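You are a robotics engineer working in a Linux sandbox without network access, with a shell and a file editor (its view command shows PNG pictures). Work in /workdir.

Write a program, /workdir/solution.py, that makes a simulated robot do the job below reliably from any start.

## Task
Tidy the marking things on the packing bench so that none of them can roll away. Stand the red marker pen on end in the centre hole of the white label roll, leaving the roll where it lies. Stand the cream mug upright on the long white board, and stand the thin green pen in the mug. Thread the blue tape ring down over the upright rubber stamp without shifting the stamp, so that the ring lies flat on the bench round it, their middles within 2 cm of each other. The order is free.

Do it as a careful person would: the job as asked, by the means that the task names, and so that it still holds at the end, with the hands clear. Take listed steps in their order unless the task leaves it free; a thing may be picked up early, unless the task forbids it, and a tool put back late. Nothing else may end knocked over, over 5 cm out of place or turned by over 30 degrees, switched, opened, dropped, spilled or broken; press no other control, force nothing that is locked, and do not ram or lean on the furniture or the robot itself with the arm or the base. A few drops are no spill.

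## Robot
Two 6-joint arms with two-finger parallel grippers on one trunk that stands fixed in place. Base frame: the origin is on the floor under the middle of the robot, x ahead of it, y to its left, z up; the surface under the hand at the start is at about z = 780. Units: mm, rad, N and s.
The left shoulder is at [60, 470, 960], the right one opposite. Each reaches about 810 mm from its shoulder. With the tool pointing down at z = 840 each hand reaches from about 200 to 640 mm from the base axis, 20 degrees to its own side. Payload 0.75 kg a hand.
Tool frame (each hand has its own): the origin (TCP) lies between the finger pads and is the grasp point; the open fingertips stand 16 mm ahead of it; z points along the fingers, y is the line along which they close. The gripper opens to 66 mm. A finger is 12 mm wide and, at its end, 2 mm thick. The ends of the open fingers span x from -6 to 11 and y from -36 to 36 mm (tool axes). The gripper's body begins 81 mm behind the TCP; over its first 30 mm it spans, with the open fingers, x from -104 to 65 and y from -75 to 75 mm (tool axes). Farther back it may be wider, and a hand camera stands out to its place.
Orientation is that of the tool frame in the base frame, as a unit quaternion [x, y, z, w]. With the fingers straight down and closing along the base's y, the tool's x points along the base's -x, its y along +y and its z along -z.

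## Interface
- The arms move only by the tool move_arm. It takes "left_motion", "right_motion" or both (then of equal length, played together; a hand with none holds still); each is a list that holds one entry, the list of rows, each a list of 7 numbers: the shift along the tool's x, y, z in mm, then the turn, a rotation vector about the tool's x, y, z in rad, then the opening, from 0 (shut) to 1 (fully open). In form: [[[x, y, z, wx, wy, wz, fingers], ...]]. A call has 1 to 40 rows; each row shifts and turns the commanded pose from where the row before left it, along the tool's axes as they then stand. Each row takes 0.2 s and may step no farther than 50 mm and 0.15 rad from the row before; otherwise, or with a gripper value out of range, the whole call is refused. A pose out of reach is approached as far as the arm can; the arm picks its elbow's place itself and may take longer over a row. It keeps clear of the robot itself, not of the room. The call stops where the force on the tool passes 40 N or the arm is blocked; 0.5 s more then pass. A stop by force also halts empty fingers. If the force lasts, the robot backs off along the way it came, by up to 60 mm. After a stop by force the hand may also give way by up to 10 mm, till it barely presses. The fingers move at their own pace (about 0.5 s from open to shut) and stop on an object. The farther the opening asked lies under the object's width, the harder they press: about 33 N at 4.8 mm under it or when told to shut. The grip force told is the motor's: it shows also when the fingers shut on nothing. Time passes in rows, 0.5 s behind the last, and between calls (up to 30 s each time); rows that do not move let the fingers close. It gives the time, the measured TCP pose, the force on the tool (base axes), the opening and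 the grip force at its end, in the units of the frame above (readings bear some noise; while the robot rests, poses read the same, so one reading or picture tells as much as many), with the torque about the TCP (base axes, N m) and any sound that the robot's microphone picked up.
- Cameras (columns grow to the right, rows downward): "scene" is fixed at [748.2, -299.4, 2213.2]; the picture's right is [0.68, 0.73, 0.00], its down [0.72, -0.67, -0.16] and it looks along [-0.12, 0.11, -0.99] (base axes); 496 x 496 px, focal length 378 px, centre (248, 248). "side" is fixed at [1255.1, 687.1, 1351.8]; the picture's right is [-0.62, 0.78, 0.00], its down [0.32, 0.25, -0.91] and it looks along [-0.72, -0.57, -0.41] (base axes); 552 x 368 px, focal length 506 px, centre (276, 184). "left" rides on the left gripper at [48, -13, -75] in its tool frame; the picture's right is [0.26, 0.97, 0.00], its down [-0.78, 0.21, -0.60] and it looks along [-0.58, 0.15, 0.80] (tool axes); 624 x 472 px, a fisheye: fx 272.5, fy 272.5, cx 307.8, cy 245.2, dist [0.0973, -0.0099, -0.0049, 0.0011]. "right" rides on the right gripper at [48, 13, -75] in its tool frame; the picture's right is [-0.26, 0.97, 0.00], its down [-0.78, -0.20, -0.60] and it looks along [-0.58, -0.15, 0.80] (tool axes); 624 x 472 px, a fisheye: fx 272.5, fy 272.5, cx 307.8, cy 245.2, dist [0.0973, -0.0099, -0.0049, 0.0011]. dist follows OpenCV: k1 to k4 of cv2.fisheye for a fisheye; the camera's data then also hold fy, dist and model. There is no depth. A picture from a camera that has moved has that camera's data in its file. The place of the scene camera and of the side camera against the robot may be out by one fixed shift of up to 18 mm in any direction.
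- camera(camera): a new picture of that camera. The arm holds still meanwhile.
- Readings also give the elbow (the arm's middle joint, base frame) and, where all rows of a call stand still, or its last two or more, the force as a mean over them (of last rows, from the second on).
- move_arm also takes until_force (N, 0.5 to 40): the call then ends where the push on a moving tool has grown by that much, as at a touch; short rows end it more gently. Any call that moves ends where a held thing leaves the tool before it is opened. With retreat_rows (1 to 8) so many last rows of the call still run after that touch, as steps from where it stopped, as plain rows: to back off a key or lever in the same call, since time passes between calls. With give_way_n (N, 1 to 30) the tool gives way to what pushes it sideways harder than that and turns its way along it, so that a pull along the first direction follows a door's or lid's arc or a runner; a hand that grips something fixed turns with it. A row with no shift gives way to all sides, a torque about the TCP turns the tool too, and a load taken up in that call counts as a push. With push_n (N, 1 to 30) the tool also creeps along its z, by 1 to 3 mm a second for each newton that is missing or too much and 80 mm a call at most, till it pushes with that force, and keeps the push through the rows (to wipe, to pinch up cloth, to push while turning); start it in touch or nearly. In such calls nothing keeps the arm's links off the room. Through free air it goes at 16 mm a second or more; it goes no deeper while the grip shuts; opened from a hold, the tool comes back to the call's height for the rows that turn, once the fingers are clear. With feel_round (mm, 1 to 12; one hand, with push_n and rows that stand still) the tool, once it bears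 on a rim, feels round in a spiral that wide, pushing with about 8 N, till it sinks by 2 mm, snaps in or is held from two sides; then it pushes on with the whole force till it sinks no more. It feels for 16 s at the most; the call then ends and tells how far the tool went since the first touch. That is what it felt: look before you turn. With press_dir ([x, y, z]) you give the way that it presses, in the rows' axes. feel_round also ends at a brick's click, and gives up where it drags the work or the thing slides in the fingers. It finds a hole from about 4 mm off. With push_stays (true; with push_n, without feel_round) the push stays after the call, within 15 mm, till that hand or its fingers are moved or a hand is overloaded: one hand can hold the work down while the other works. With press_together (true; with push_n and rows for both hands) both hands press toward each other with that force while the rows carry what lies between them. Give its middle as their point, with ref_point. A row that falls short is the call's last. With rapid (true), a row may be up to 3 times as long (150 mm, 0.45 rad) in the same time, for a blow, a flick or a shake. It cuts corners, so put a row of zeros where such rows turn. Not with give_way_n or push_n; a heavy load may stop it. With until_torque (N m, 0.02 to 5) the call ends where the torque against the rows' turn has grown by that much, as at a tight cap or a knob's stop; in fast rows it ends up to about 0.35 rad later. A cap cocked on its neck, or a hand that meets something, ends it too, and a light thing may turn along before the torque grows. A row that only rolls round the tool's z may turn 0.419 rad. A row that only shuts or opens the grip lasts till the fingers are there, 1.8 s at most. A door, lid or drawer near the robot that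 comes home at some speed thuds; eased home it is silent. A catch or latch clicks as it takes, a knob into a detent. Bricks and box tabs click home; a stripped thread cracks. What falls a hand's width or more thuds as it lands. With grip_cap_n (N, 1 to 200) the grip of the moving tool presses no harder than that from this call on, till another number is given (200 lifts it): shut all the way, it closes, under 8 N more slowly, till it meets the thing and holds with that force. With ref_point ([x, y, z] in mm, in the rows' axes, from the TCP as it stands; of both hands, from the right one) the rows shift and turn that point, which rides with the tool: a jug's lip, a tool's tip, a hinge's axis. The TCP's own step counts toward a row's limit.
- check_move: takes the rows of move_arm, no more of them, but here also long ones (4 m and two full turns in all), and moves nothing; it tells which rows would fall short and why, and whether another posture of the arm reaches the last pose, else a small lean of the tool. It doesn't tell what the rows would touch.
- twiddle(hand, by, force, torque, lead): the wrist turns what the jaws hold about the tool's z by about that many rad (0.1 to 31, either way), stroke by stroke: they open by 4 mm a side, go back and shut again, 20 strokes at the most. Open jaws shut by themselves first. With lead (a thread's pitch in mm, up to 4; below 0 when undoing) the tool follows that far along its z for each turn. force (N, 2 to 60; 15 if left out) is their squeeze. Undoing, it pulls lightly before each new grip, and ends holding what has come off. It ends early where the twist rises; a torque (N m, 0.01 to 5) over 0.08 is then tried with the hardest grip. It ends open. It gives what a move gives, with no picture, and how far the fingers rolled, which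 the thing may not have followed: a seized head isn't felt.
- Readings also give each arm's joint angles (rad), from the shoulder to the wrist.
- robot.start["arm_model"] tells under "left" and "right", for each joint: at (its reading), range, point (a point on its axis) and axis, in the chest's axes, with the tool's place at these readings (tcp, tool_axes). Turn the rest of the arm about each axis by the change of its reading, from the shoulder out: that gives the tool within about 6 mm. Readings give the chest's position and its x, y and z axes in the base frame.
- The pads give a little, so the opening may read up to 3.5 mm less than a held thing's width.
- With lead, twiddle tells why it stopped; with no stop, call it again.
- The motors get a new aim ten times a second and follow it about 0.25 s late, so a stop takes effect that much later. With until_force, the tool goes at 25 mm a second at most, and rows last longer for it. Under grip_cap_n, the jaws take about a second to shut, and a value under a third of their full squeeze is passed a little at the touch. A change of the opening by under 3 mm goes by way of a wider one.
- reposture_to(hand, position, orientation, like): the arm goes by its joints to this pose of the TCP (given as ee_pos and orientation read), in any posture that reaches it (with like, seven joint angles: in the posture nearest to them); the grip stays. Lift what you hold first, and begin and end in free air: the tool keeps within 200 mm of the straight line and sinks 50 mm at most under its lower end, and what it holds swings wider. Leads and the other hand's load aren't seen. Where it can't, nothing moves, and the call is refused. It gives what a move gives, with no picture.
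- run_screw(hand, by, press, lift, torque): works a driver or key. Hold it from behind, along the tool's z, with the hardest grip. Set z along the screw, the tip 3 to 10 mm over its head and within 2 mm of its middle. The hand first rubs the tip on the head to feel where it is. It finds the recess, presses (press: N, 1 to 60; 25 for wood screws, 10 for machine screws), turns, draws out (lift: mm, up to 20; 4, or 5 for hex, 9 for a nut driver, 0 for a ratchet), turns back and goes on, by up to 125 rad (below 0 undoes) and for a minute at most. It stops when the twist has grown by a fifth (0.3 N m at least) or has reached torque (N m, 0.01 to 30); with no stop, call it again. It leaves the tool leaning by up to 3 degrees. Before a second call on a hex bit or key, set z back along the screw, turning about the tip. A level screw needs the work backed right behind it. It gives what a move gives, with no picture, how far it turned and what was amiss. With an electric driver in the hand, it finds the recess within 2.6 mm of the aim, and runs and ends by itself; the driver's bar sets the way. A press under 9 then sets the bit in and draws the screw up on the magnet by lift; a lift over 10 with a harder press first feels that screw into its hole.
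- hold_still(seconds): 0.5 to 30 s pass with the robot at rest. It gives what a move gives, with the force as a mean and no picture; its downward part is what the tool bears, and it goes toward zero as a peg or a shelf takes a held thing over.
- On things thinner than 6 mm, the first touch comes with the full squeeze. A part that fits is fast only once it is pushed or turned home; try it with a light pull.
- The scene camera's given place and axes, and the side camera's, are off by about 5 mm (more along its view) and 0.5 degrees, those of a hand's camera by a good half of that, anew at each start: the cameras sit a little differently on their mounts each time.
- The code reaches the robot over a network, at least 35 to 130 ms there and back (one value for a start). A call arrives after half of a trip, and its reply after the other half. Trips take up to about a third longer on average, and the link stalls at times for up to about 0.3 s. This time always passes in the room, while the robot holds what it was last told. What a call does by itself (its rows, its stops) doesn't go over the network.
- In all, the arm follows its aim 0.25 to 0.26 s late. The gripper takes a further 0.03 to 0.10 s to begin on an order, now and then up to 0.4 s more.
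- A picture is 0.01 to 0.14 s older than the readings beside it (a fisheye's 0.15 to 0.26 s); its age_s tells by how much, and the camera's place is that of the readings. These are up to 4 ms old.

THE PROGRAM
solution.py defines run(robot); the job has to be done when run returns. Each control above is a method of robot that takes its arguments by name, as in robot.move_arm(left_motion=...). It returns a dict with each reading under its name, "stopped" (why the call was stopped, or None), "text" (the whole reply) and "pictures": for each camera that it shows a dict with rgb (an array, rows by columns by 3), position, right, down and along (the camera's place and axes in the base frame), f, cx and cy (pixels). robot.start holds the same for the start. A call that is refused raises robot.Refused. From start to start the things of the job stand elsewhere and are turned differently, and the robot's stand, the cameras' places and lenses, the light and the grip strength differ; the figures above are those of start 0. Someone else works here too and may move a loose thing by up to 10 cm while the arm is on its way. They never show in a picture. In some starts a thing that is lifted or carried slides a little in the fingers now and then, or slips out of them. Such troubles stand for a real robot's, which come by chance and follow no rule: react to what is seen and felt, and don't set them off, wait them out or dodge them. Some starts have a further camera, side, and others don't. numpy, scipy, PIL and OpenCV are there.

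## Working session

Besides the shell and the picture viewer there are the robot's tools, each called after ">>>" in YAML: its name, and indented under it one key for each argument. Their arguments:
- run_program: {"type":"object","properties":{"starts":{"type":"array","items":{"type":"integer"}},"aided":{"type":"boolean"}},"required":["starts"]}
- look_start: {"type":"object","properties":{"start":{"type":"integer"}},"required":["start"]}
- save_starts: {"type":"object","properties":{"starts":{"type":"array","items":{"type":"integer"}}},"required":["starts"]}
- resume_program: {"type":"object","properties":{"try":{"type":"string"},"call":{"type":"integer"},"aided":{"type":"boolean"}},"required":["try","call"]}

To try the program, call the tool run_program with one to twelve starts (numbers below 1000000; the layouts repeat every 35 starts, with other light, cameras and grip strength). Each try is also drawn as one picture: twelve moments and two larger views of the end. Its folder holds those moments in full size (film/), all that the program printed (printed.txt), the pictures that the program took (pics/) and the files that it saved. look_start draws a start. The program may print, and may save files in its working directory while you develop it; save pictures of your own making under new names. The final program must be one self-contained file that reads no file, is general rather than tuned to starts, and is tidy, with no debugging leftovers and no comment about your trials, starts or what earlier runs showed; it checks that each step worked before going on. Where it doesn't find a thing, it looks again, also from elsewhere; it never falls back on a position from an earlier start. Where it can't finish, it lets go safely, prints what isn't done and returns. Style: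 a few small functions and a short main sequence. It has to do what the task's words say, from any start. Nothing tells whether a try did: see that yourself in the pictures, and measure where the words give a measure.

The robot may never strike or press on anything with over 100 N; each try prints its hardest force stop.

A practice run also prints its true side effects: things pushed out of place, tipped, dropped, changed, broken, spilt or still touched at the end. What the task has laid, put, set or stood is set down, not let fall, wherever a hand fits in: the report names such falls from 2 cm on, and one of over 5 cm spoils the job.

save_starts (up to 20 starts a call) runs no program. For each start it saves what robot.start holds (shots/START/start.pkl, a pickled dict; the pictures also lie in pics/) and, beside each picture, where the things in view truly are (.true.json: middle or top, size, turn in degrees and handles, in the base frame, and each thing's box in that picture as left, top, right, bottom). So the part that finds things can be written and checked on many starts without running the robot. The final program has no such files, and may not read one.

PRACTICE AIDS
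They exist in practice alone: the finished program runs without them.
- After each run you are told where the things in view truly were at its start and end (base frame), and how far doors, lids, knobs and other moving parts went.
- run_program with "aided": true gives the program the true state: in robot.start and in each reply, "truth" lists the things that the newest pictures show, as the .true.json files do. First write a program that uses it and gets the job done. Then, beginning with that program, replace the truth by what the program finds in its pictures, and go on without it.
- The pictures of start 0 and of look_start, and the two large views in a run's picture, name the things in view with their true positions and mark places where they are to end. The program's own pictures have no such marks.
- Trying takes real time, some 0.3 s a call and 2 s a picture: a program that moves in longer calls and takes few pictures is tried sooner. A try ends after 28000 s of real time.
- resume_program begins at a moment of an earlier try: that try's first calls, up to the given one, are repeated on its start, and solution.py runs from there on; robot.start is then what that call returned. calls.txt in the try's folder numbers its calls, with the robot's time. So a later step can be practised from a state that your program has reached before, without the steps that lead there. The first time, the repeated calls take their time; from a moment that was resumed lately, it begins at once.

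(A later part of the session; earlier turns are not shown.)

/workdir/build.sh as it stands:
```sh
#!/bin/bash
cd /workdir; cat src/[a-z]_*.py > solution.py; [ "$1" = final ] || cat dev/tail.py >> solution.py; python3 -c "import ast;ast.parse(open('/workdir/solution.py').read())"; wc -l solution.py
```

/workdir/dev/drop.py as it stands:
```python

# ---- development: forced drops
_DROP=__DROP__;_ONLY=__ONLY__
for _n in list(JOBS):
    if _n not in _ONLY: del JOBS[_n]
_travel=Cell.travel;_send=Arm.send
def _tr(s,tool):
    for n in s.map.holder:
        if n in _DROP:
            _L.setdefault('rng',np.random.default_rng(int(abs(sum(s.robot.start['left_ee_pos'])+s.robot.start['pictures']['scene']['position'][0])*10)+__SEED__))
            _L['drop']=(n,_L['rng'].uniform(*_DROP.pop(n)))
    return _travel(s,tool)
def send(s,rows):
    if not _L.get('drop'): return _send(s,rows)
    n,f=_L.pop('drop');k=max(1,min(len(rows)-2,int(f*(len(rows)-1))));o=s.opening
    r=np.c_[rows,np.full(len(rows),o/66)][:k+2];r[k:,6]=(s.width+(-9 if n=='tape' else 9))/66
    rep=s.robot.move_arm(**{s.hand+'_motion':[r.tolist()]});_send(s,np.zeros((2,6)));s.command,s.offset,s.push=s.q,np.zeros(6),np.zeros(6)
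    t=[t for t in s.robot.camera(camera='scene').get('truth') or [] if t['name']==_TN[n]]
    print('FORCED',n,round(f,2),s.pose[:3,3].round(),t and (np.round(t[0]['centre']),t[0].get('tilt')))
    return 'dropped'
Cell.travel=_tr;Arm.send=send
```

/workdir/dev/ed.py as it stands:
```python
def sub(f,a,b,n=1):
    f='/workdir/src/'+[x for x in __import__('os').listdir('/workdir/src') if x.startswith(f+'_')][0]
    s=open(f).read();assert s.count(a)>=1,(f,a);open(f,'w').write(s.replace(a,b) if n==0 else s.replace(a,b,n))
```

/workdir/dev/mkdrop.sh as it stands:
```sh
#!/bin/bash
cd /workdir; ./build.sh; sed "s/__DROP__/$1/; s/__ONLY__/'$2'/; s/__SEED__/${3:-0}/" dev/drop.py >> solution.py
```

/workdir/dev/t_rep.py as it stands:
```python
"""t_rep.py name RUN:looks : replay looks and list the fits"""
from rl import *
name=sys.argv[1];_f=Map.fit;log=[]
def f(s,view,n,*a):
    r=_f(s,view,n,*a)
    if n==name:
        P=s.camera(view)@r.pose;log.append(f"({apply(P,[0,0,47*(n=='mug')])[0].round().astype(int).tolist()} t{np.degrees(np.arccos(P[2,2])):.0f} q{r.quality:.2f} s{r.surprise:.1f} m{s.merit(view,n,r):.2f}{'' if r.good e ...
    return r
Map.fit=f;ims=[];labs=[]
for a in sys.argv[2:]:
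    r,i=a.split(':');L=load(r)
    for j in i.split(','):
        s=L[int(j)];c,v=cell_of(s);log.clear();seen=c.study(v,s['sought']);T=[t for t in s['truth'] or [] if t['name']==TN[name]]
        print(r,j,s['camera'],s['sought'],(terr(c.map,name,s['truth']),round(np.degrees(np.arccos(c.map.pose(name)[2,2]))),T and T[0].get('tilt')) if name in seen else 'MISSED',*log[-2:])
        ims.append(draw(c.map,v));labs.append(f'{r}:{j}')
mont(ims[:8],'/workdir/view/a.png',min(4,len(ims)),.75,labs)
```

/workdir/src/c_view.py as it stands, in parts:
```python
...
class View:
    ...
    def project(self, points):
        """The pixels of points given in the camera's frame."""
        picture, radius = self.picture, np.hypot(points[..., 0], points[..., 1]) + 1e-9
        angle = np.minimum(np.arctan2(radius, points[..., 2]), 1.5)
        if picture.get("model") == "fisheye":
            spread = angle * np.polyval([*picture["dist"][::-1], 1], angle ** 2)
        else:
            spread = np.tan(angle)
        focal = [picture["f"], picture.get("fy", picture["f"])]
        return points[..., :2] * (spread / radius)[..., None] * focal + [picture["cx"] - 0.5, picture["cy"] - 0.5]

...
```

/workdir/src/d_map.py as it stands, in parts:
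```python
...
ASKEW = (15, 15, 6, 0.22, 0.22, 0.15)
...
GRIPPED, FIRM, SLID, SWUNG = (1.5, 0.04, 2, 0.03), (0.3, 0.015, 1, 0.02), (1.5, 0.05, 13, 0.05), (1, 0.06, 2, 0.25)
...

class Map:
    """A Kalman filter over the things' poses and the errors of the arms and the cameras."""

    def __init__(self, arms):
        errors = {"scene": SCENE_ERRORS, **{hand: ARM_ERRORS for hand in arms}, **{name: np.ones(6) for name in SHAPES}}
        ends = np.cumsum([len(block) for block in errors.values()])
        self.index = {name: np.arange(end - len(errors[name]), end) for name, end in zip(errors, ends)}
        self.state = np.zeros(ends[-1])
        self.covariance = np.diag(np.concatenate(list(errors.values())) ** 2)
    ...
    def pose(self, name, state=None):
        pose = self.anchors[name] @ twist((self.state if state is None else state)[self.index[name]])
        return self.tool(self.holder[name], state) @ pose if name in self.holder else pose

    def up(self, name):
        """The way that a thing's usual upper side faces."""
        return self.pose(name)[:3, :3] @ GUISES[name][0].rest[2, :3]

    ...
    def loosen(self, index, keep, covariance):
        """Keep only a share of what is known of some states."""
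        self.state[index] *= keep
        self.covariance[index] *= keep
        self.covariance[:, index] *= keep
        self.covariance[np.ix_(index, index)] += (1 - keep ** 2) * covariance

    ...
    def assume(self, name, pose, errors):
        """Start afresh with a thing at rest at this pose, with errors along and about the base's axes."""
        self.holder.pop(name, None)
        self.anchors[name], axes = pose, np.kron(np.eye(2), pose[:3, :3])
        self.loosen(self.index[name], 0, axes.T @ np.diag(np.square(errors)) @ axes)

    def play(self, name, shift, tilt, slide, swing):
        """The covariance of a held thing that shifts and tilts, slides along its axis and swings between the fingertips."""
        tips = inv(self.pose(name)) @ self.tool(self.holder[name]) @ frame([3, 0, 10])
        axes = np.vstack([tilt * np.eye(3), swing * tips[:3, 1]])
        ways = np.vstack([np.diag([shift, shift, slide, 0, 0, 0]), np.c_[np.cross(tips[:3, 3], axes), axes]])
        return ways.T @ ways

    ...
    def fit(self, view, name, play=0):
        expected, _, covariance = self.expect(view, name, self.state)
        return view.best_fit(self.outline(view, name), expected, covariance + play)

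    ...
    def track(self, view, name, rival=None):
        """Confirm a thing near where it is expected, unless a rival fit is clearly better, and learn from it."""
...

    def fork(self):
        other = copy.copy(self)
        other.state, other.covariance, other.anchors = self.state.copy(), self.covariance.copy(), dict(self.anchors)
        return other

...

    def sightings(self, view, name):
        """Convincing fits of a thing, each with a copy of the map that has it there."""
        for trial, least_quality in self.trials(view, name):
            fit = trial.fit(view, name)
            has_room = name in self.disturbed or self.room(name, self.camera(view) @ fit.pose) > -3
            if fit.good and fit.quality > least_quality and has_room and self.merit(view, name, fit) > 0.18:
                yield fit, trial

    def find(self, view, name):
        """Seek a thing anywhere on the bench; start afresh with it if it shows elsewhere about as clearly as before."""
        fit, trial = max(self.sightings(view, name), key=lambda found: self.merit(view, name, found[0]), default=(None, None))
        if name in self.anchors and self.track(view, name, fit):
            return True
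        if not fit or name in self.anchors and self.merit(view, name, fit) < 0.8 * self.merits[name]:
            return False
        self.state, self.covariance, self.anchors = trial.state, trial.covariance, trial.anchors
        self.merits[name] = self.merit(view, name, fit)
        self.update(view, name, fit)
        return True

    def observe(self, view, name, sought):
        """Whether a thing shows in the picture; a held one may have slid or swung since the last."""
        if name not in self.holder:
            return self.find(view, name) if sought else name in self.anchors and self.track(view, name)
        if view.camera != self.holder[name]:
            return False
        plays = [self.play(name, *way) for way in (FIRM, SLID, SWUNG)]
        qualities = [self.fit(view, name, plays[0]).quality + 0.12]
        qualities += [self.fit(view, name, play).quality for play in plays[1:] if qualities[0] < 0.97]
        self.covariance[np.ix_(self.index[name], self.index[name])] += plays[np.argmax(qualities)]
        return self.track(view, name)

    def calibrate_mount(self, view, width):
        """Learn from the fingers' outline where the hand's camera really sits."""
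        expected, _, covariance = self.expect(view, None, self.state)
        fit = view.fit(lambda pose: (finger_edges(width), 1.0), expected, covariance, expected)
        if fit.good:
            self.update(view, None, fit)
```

View /workdir/view/a.png

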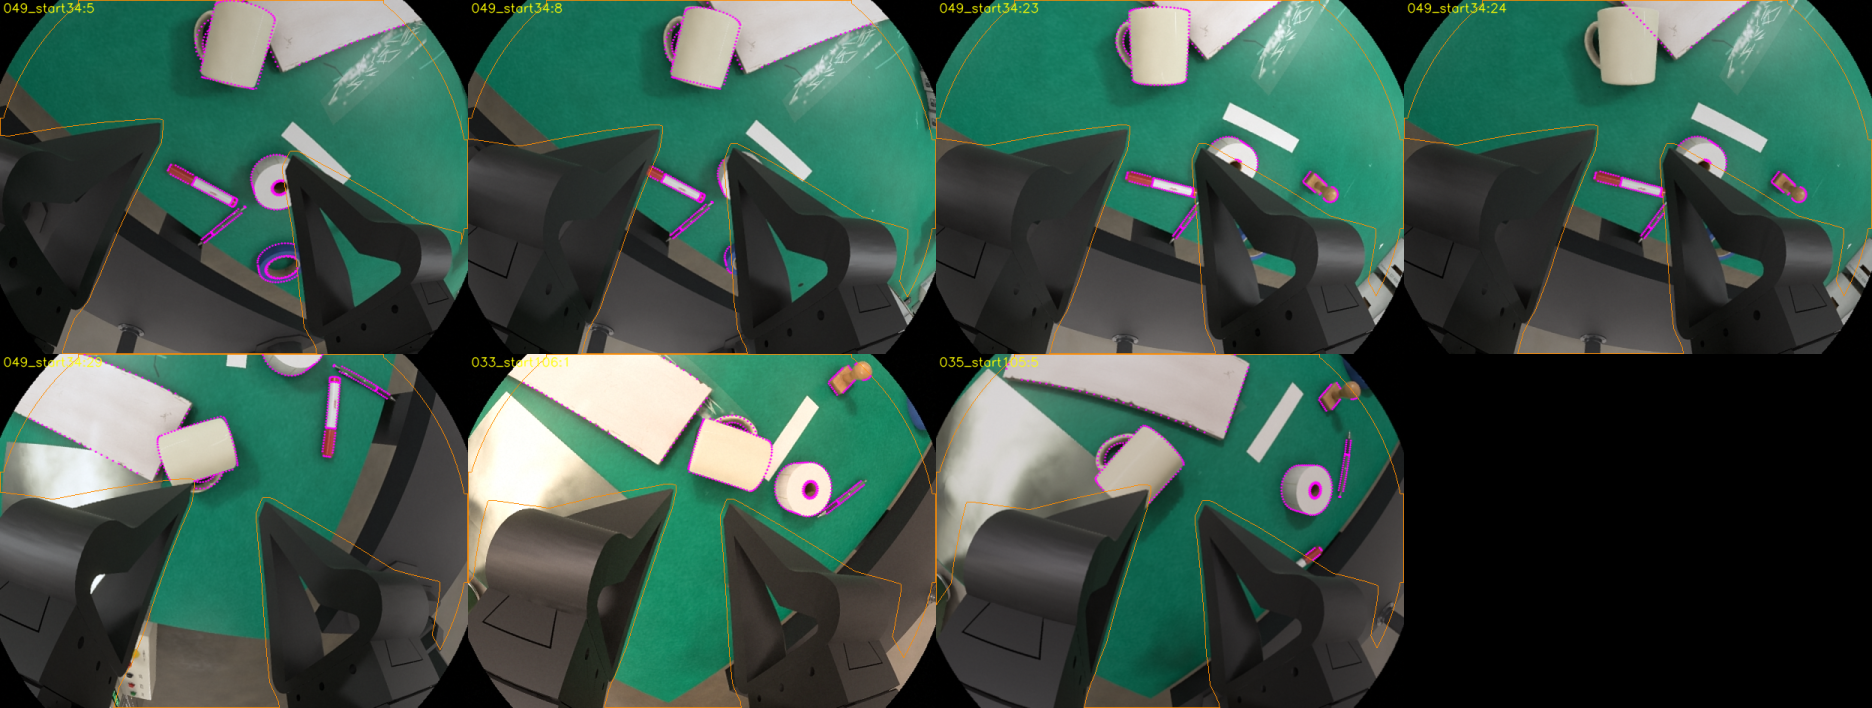

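```bash
cd /workdir/dev; cat > /tmp/e.py <<'EOF'
from ed import sub
s=open('/workdir/src/d_map.py').read();o=open('/workdir/src_v11/d_map.py').read()
sub('d',s[s.index('    def fork(self'):s.index('    def find(self')],o[o.index('    def sightings(self'):o.index('    def find(self')].replace('> 0.85','> 0.83'))
sub('d',s[s.index('    def observe(self'):s.index('    def calibrate_mount')],'''    def allow(self, view, name, plays):
        """Widen a thing's covariance by the first of these plays, or by another if it then fits clearly better."""
        qualities = [self.fit(view, name, plays[0]).quality + 0.12]
        qualities += [self.fit(view, name, play).quality for play in plays[1:] if qualities[0] < 0.97]
        self.covariance[np.ix_(self.index[name], self.index[name])] += plays[np.argmax(qualities)]

    def observe(self, view, name, sought):
        """Whether a thing shows in the picture; a held one may have slid or swung since the last, a tipped mug rolled."""
        if name in self.holder:
            if view.camera != self.holder[name]:
                return False
            self.allow(view, name, [self.play(name, *way) for way in (FIRM, SLID, SWUNG)])
            return self.track(view, name)
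        if name == "mug" and name in self.anchors and self.up(name)[2] < 0.95:
            self.allow(view, name, [0, spread(self.pose(name), ASKEW)])
        return self.find(view, name) if sought else name in self.anchors and self.track(view, name)

''')
sub('d','''        """Start afresh with a thing at rest at this pose, with errors along and about the base's axes."""
        self.holder.pop(name, None)
        self.anchors[name], axes = pose, np.kron(np.eye(2), pose[:3, :3])
        self.loosen(self.index[name], 0, axes.T @ np.diag(np.square(errors)) @ axes)''','''        """Start afresh with a thing at rest at about this pose."""
        self.holder.pop(name, None)
        self.anchors[name] = pose
        self.loosen(self.index[name], 0, spread(pose, errors))''')
sub('d','''class Map:''','''def spread(pose, errors):
    """The covariance, in a pose's own axes, of errors along and about the base's axes."""
    axes = np.kron(np.eye(2), pose[:3, :3])
    return axes.T @ np.diag(np.square(errors)) @ axes


class Map:''')
sub('c','spread = angle','distance = angle');sub('c','spread = np.tan','distance = np.tan');sub('c','(spread / radius)','(distance / radius)')
EOF
PYTHONPATH=.:$PYTHONPATH python3 /tmp/e.py; python3 t_rep.py mug 049_start34:5,6,8,23,29,30 033_start106:1,2,3 035_start105:5,6,7; cd ..; dev/mkdrop.sh "{'mug':(.55,.9)}" mug 1
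```

```text
049_start34 5 left ['mug'] (array([-9.8, -6.9,  0.7]), 88, 79) ([523,274,827] t0 q0.28 s1.7 m0.15!) ([534,274,828] t88 q0.62 s0.9 m0.32)
049_start34 6 left [] (array([-1.1, -3.4, -1.4]), 77, 79) ([542,277,825] t77 q0.79 s1.6 m0.65) ([542,277,825] t77 q0.75 s1.4 m0.62)
049_start34 8 left ['mug'] (array([-2.2, -2.3,  0.9]), 77, 79) ([538,298,824] t4 q0.29 s0.9 m0.04!) ([541,277,826] t77 q0.89 s1.1 m0.49)
049_start34 23 left ['mug'] MISSED ([482,-84,826] t9 q0.39 s0.9 m0.12!) ([539,277,828] t82 q0.75 s5.8 m0.43)
049_start34 29 left ['mug'] (array([-6.1, -3.2, -2. ]), 87, 79) ([614,240,847] t7 q0.37 s1.6 m0.04!) ([538,278,825] t86 q0.77 s4.7 m0.41)
049_start34 30 left [] (array([-3.1, -2.5, -3.2]), 85, 79) ([542,278,825] t77 q0.79 s1.4 m0.68) ([543,278,823] t84 q0.70 s5.3 m0.49)
033_start106 1 left ['mug'] (array([-1.2, -0.5, -0.4]), 90, 89) ([416,206,828] t0 q0.27 s1.5 m0.10!) ([541,262,821] t90 q0.92 s2.2 m0.11)
033_start106 2 left [] (array([-2.4, -0. , -0.1]), 90, 89) ([539,260,821] t89 q0.94 s4.2 m0.64) ([539,260,821] t89 q0.94 s4.2 m0.64)
033_start106 3 left [] (array([-2.6, -0. ,  0. ]), 90, 89) ([538,261,821] t89 q0.93 s2.5 m0.54) ([538,261,821] t89 q0.93 s2.5 m0.54)
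035_start105 5 left ['mug'] (array([ 0.1, -1.7, -0.5]), 90, 88) ([589,222,827] t0 q0.30 s0.5 m0.14!) ([589,228,820] t89 q0.92 s2.7 m0.39)
035_start105 6 left [] (array([-0.1, -0.4, -0.3]), 90, 88) ([590,232,821] t87 q0.74 s0.3 m0.21) ([590,232,821] t89 q0.71 s3.7 m0.18)
035_start105 7 left [] (array([ 0.3,  0.1, -0.2]), 90, 88) ([589,232,821] t88 q0.88 s4.2 m0.40) ([589,232,821] t88 q0.88 s4.2 m0.40)
1431 solution.py
```

>>> run_program:
  starts: [140,141,142,143,144,145,146,147]
  aided: true

```text
start 140: the program ran to its end; ended at 238 s after 64 calls; force stops 0; side effects: none; picture: runs/050_start140/film.png
truly, at the start (base frame, mm): marker pen middle [236.0, 150.0, 789.0], turned -104.0 degrees; large label roll middle [361.0, 46.0, 801.0], turned -70.0 degrees; mug middle [480.0, 424.0, 827.0], turned 81.0 degrees; stop board middle [730.0, 118.0, 788.0], turned -66.0 degrees; pen middle [313.0, -84.0, 785.0], turned -54.0 degrees; masking tape middle [435.0, -300.0, 792.0], turned -25.0 degrees; packing bench top top [550.0, -440.0, 780.0], turned -90.0 degrees; rubber stamp middle [441.0, -140.0, 819.0], turned -90.0 degrees; backing paper strip middle [485.0, 0.0, 780.0], its own corners [[457.0, 82.0, 780.0], [484.0, -86.0, 781.0], [513.0, -82.0, 781.0], [487.0, 86.0, 780.0]], 100% lying open
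truly, at the end (base frame, mm): marker pen middle [236.0, 150.0, 789.0], turned -104.0 degrees; large label roll middle [361.0, 46.0, 801.0], turned -70.0 degrees; mug middle [629.0, 50.0, 843.0], turned -68.0 degrees; stop board middle [731.0, 115.0, 788.0], turned -66.0 degrees; pen middle [313.0, -84.0, 785.0], turned -54.0 degrees; masking tape middle [435.0, -300.0, 792.0], turned -25.0 degrees; packing bench top top [550.0, -440.0, 780.0], turned -90.0 degrees
truly, parts that move: cartoner's emergency stop slides from 0 (shut) to 8 (open) mm: 0 at the start, 0 to 0 on the way, 0 at the end; bulb box flap turns from 0 (shut) to 150 (open) degrees: 0 at the start, 0 to 0 on the way, 0 at the end; bulb box flap turns from 0 (shut) to 150 (open) degrees: 0 at the start, 0 to 0 on the way, 0 at the end; bulb box flap turns from 0 (shut) to 150 (open) degrees: 0 at the start, 0 to 0 on the way, 0 at the end; bulb box flap turns from 0 (shut) to 150 (open) degrees: 0 at the start, 0 to 0 on the way, 0 at the end; bulb box flap turns from 0 (shut) to 150 (open) degrees: 0 at the start, 0 to 0 on the way, 0 at the end
#15 FORCED mug 0.83 [599. 141. 928.] (array([620., 205., 811.]), 89)
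#15 stand the mug on the board: the left arm dropped
picks  mug mug mug

start 141: the program ran to its end; ended at 183 s after 52 calls; force stops 0; side effects: none; picture: runs/050_start141/film.png
truly, at the start (base frame, mm): marker pen middle [402.0, 356.0, 789.0], turned 124.0 degrees; large label roll middle [410.0, 200.0, 801.0], turned -90.0 degrees; mug middle [368.0, 479.0, 827.0], turned 9.0 degrees; stop board middle [799.0, 294.0, 788.0], turned 98.0 degrees; pen middle [323.0, 134.0, 785.0], turned 77.0 degrees; masking tape middle [298.0, -229.0, 792.0], turned -165.0 degrees; packing bench top top [550.0, -290.0, 780.0], turned -90.0 degrees; rubber stamp middle [489.0, -20.0, 819.0], turned -90.0 degrees; backing paper strip middle [485.0, 150.0, 780.0], its own corners [[457.0, 232.0, 780.0], [484.0, 64.0, 781.0], [513.0, 68.0, 781.0], [487.0, 236.0, 780.0]], 100% lying open
truly, at the end (base frame, mm): marker pen middle [402.0, 356.0, 789.0], turned 124.0 degrees; large label roll middle [410.0, 200.0, 801.0], turned -90.0 degrees; mug middle [696.0, 295.0, 843.0], turned 33.0 degrees; stop board middle [799.0, 294.0, 788.0], turned 98.0 degrees; pen middle [323.0, 134.0, 785.0], turned 77.0 degrees; masking tape middle [298.0, -229.0, 792.0], turned -165.0 degrees; packing bench top top [550.0, -290.0, 780.0], turned -90.0 degrees; paper scrap middle [469.0, -668.0, 780.0], turned -90.0 degrees
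truly, parts that move: bulb box flap turns from 0 (shut) to 150 (open) degrees: 0 at the start, 0 to 0 on the way, 0 at the end; bulb box flap turns from 0 (shut) to 150 (open) degrees: 0 at the start, 0 to 0 on the way, 0 at the end; bulb box flap turns from 0 (shut) to 150 (open) degrees: 0 at the start, 0 to 0 on the way, 0 at the end; bulb box flap turns from 0 (shut) to 150 (open) degrees: 0 at the start, 0 to 0 on the way, 0 at the end
#16 FORCED mug 0.81 [625. 322. 922.] (array([534., 245., 811.]), 89)
#16 stand the mug on the board: the left arm dropped
picks  mug mug

start 142: the program ran to its end; ended at 200 s after 55 calls; force stops 0; side effects: none; picture: runs/050_start142/film.png
truly, at the start (base frame, mm): marker pen middle [327.0, 142.0, 789.0], turned 166.0 degrees; large label roll middle [410.0, 50.0, 801.0], turned -90.0 degrees; mug middle [281.0, 295.0, 827.0], turned 121.0 degrees; stop board middle [714.0, 101.0, 789.0], turned 157.0 degrees; pen middle [279.0, 21.0, 785.0], turned -161.0 degrees; masking tape middle [256.0, -171.0, 792.0], turned -146.0 degrees; packing bench top top [550.0, -440.0, 780.0], turned -90.0 degrees; rubber stamp middle [429.0, -149.0, 819.0], turned -90.0 degrees; backing paper strip middle [485.0, 0.0, 780.0], its own corners [[457.0, 82.0, 780.0], [484.0, -86.0, 781.0], [513.0, -82.0, 781.0], [487.0, 86.0, 780.0]], 100% lying open
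truly, at the end (base frame, mm): marker pen middle [327.0, 142.0, 789.0], turned 166.0 degrees; large label roll middle [410.0, 50.0, 801.0], turned -90.0 degrees; mug middle [745.0, 195.0, 845.0], turned 12.0 degrees; stop board middle [714.0, 101.0, 789.0], turned 157.0 degrees; pen middle [279.0, 21.0, 785.0], turned -161.0 degrees; masking tape middle [256.0, -171.0, 792.0], turned -146.0 degrees; packing bench top top [550.0, -440.0, 780.0], turned -90.0 degrees; paper scrap middle [469.0, -818.0, 780.0], turned -90.0 degrees
truly, parts that move: bulb box flap turns from 0 (shut) to 150 (open) degrees: 0 at the start, 0 to 0 on the way, 0 at the end; bulb box flap turns from 0 (shut) to 150 (open) degrees: 0 at the start, 0 to 0 on the way, 0 at the end; bulb box flap turns from 0 (shut) to 150 (open) degrees: 0 at the start, 0 to 0 on the way, 0 at the end
#16 FORCED mug 0.88 [701. 245. 928.] (array([568., 229., 811.]), 88)
#16 stand the mug on the board: the left arm dropped
picks  mug mug

start 143: the program ran to its end; ended at 201 s after 62 calls; force stops 0; side effects: none; picture: runs/050_start143/film.png
truly, at the start (base frame, mm): marker pen middle [334.0, 136.0, 789.0], turned -110.0 degrees; large label roll middle [442.0, 84.0, 801.0], turned 5.0 degrees; mug middle [368.0, 343.0, 827.0], turned -108.0 degrees; stop board middle [721.0, 248.0, 789.0], turned 94.0 degrees; pen middle [417.0, -36.0, 785.0], turned 10.0 degrees; masking tape middle [302.0, -150.0, 792.0], turned 95.0 degrees; packing bench top top [600.0, -390.0, 780.0], turned -90.0 degrees; rubber stamp middle [493.0, -172.0, 819.0], turned -90.0 degrees; backing paper strip middle [535.0, 50.0, 780.0], its own corners [[507.0, 132.0, 780.0], [534.0, -36.0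, 781.0], [563.0, -32.0, 781.0], [537.0, 136.0, 780.0]], 100% lying open
truly, at the end (base frame, mm): marker pen middle [334.0, 136.0, 789.0], turned -110.0 degrees; large label roll middle [442.0, 84.0, 801.0], turned 5.0 degrees; mug middle [604.0, 253.0, 844.0], turned 107.0 degrees; stop board middle [721.0, 248.0, 789.0], turned 94.0 degrees; pen middle [417.0, -36.0, 785.0], turned 10.0 degrees; masking tape middle [302.0, -150.0, 792.0], turned 95.0 degrees; packing bench top top [600.0, -390.0, 780.0], turned -90.0 degrees; paper scrap middle [519.0, -768.0, 780.0], turned -90.0 degrees
truly, parts that move: bulb box flap turns from 0 (shut) to 150 (open) degrees: 0 at the start, 0 to 0 on the way, 0 at the end
#15 FORCED mug 0.68 [528. 257. 919.] (array([500., 383., 836.]), 89)
#15 stand the mug on the board: the left arm dropped
picks  mug mug mug

start 144: the program ran to its end; ended at 154 s after 49 calls; force stops 0; side effects: none; picture: runs/050_start144/film.png
truly, at the start (base frame, mm): marker pen middle [288.0, 378.0, 789.0], turned -151.0 degrees; large label roll middle [319.0, 168.0, 801.0], turned -84.0 degrees; mug middle [455.0, 453.0, 827.0], turned 107.0 degrees; stop board middle [790.0, 286.0, 788.0], turned -98.0 degrees; pen middle [263.0, -4.0, 785.0], turned -58.0 degrees; masking tape middle [252.0, -217.0, 792.0], turned -22.0 degrees; packing bench top top [550.0, -290.0, 780.0], turned -90.0 degrees; rubber stamp middle [440.0, -30.0, 819.0], turned -90.0 degrees; backing paper strip middle [485.0, 150.0, 780.0], its own corners [[457.0, 232.0, 780.0], [484.0, 64.0, 781.0], [513.0, 68.0, 781.0], [487.0, 236.0, 780.0]], 100% lying open
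truly, at the end (base frame, mm): marker pen middle [288.0, 378.0, 789.0], turned -151.0 degrees; large label roll middle [319.0, 168.0, 801.0], turned -84.0 degrees; mug middle [670.0, 293.0, 843.0], turned -121.0 degrees; stop board middle [790.0, 286.0, 788.0], turned -98.0 degrees; pen middle [263.0, -4.0, 785.0], turned -58.0 degrees; masking tape middle [252.0, -217.0, 792.0], turned -22.0 degrees; packing bench top top [550.0, -290.0, 780.0], turned -90.0 degrees; paper scrap middle [469.0, -668.0, 780.0], turned -90.0 degrees
truly, parts that move: bulb box flap turns from 0 (shut) to 150 (open) degrees: 0 at the start, 0 to 0 on the way, 0 at the end; bulb box flap turns from 0 (shut) to 150 (open) degrees: 0 at the start, 0 to 0 on the way, 0 at the end; bulb box flap turns from 0 (shut) to 150 (open) degrees: 0 at the start, 0 to 0 on the way, 0 at the end; bulb box flap turns from 0 (shut) to 150 (open) degrees: 0 at the start, 0 to 0 on the way, 0 at the end
#15 FORCED mug 0.83 [635. 332. 943.] (array([542., 397., 811.]), 89)
#15 stand the mug on the board: the left arm dropped
picks  mug mug

start 145: the program ran to its end; ended at 114 s after 40 calls; force stops 0; side effects: none; picture: runs/050_start145/film.png
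truly, at the start (base frame, mm): marker pen middle [253.0, 153.0, 789.0], turned 110.0 degrees; large label roll middle [366.0, 84.0, 801.0], turned -74.0 degrees; mug middle [329.0, 400.0, 827.0], turned -153.0 degrees; stop board middle [743.0, 168.0, 789.0], turned -167.0 degrees; pen middle [295.0, -26.0, 785.0], turned -3.0 degrees; masking tape middle [371.0, -296.0, 792.0], turned -24.0 degrees; packing bench top top [550.0, -390.0, 780.0], turned -90.0 degrees; backing paper strip middle [485.0, 50.0, 780.0], its own corners [[457.0, 132.0, 780.0], [484.0, -36.0, 781.0], [513.0, -32.0, 781.0], [487.0, 136.0, 780.0]], 100% lying open; rubber stamp middle [542.0, -123.0, 819.0], turned -90.0 degrees
truly, at the end (base frame, mm): marker pen middle [253.0, 153.0, 789.0], turned 110.0 degrees; large label roll middle [366.0, 84.0, 801.0], turned -74.0 degrees; mug middle [727.0, 270.0, 845.0], turned -39.0 degrees; stop board middle [743.0, 168.0, 789.0], turned -167.0 degrees; pen middle [295.0, -26.0, 785.0], turned -3.0 degrees; masking tape middle [371.0, -296.0, 792.0], turned -24.0 degrees; packing bench top top [550.0, -390.0, 780.0], turned -90.0 degrees
truly, parts that move: bulb box flap turns from 0 (shut) to 150 (open) degrees: 0 at the start, 0 to 0 on the way, 0 at the end; bulb box flap turns from 0 (shut) to 150 (open) degrees: 0 at the start, 0 to 0 on the way, 0 at the end
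#15 FORCED mug 0.56 [581. 343. 914.] (array([554., 386., 829.]), 0)
#15 stand the mug on the board: the left arm dropped
picks  mug mug

start 146: the program ran to its end; ended at 122 s after 41 calls; force stops 0; side effects: none; picture: runs/050_start146/film.png
truly, at the start (base frame, mm): marker pen middle [350.0, 209.0, 789.0], turned 42.0 degrees; large label roll middle [410.0, 100.0, 801.0], turned -90.0 degrees; mug middle [476.0, 348.0, 827.0], turned -90.0 degrees; stop board middle [770.0, 193.0, 789.0], turned -69.0 degrees; pen middle [325.0, 25.0, 785.0], turned -83.0 degrees; masking tape middle [286.0, -245.0, 792.0], turned -78.0 degrees; packing bench top top [550.0, -390.0, 780.0], turned -90.0 degrees; rubber stamp middle [269.0, -61.0, 819.0], turned -90.0 degrees; backing paper strip middle [485.0, 50.0, 780.0], its own corners [[457.0, 132.0, 780.0], [484.0, -36.0, 781.0], [513.0, -32.0, 781.0], [487.0, 136.0, 780.0]], 100% lying open
truly, at the end (base frame, mm): marker pen middle [350.0, 209.0, 789.0], turned 42.0 degrees; large label roll middle [410.0, 100.0, 801.0], turned -90.0 degrees; mug middle [642.0, 143.0, 844.0], turned -71.0 degrees; stop board middle [770.0, 193.0, 789.0], turned -69.0 degrees; pen middle [325.0, 25.0, 785.0], turned -83.0 degrees; masking tape middle [286.0, -245.0, 792.0], turned -78.0 degrees; packing bench top top [550.0, -390.0, 780.0], turned -90.0 degrees
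truly, parts that move: bulb box flap turns from 0 (shut) to 150 (open) degrees: 0 at the start, 0 to 0 on the way, 0 at the end; bulb box flap turns from 0 (shut) to 150 (open) degrees: 0 at the start, 0 to 0 on the way, 0 at the end; bulb box flap turns from 0 (shut) to 150 (open) degrees: 0 at the start, 0 to 0 on the way, 0 at the end; bulb box flap turns from 0 (shut) to 150 (open) degrees: 0 at the start, 0 to 0 on the way, 0 at the end; bulb box flap turns from 0 (shut) to 150 (open) degrees: 0 at the start, 0 to 0 on the way, 0 at the end
#16 FORCED mug 0.59 [580. 226. 922.] (array([593., 291., 828.]), 2)
#16 stand the mug on the board: the left arm dropped
picks  mug mug

start 147: the program ran to its end; ended at 117 s after 43 calls; force stops 0; side effects: none; picture: runs/050_start147/film.png
truly, at the start (base frame, mm): marker pen middle [384.0, 307.0, 789.0], turned 178.0 degrees; large label roll middle [457.0, 123.0, 801.0], turned -180.0 degrees; mug middle [531.0, 475.0, 827.0], turned 164.0 degrees; stop board middle [773.0, 209.0, 789.0], turned 11.0 degrees; pen middle [337.0, 59.0, 785.0], turned -46.0 degrees; masking tape middle [362.0, -267.0, 792.0], turned 99.0 degrees; packing bench top top [600.0, -340.0, 780.0], turned -90.0 degrees
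truly, at the end (base frame, mm): marker pen middle [384.0, 307.0, 789.0], turned 178.0 degrees; large label roll middle [457.0, 123.0, 801.0], turned -180.0 degrees; mug middle [729.0, 332.0, 845.0], turned 143.0 degrees; stop board middle [775.0, 208.0, 789.0], turned 10.0 degrees; pen middle [337.0, 59.0, 785.0], turned -46.0 degrees; masking tape middle [362.0, -267.0, 792.0], turned 99.0 degrees; packing bench top top [600.0, -340.0, 780.0], turned -90.0 degrees; paper scrap middle [519.0, -718.0, 780.0], turned -90.0 degrees
truly, parts that move: bulb box flap turns from 0 (shut) to 150 (open) degrees: 0 at the start, 0 to 0 on the way, 0 at the end; bulb box flap turns from 0 (shut) to 150 (open) degrees: 0 at the start, 0 to 0 on the way, 0 at the end
#18 FORCED mug 0.58 [649. 399. 927.] (array([622., 405., 829.]), 0)
#18 stand the mug on the board: the left arm dropped
picks  mug mug
```

```bash
cd /workdir; cp -r src src_v12; dev/mkdrop.sh "{'mug':(.62,.92)}" "mug pen" 2
```

```text
1431 solution.py
```

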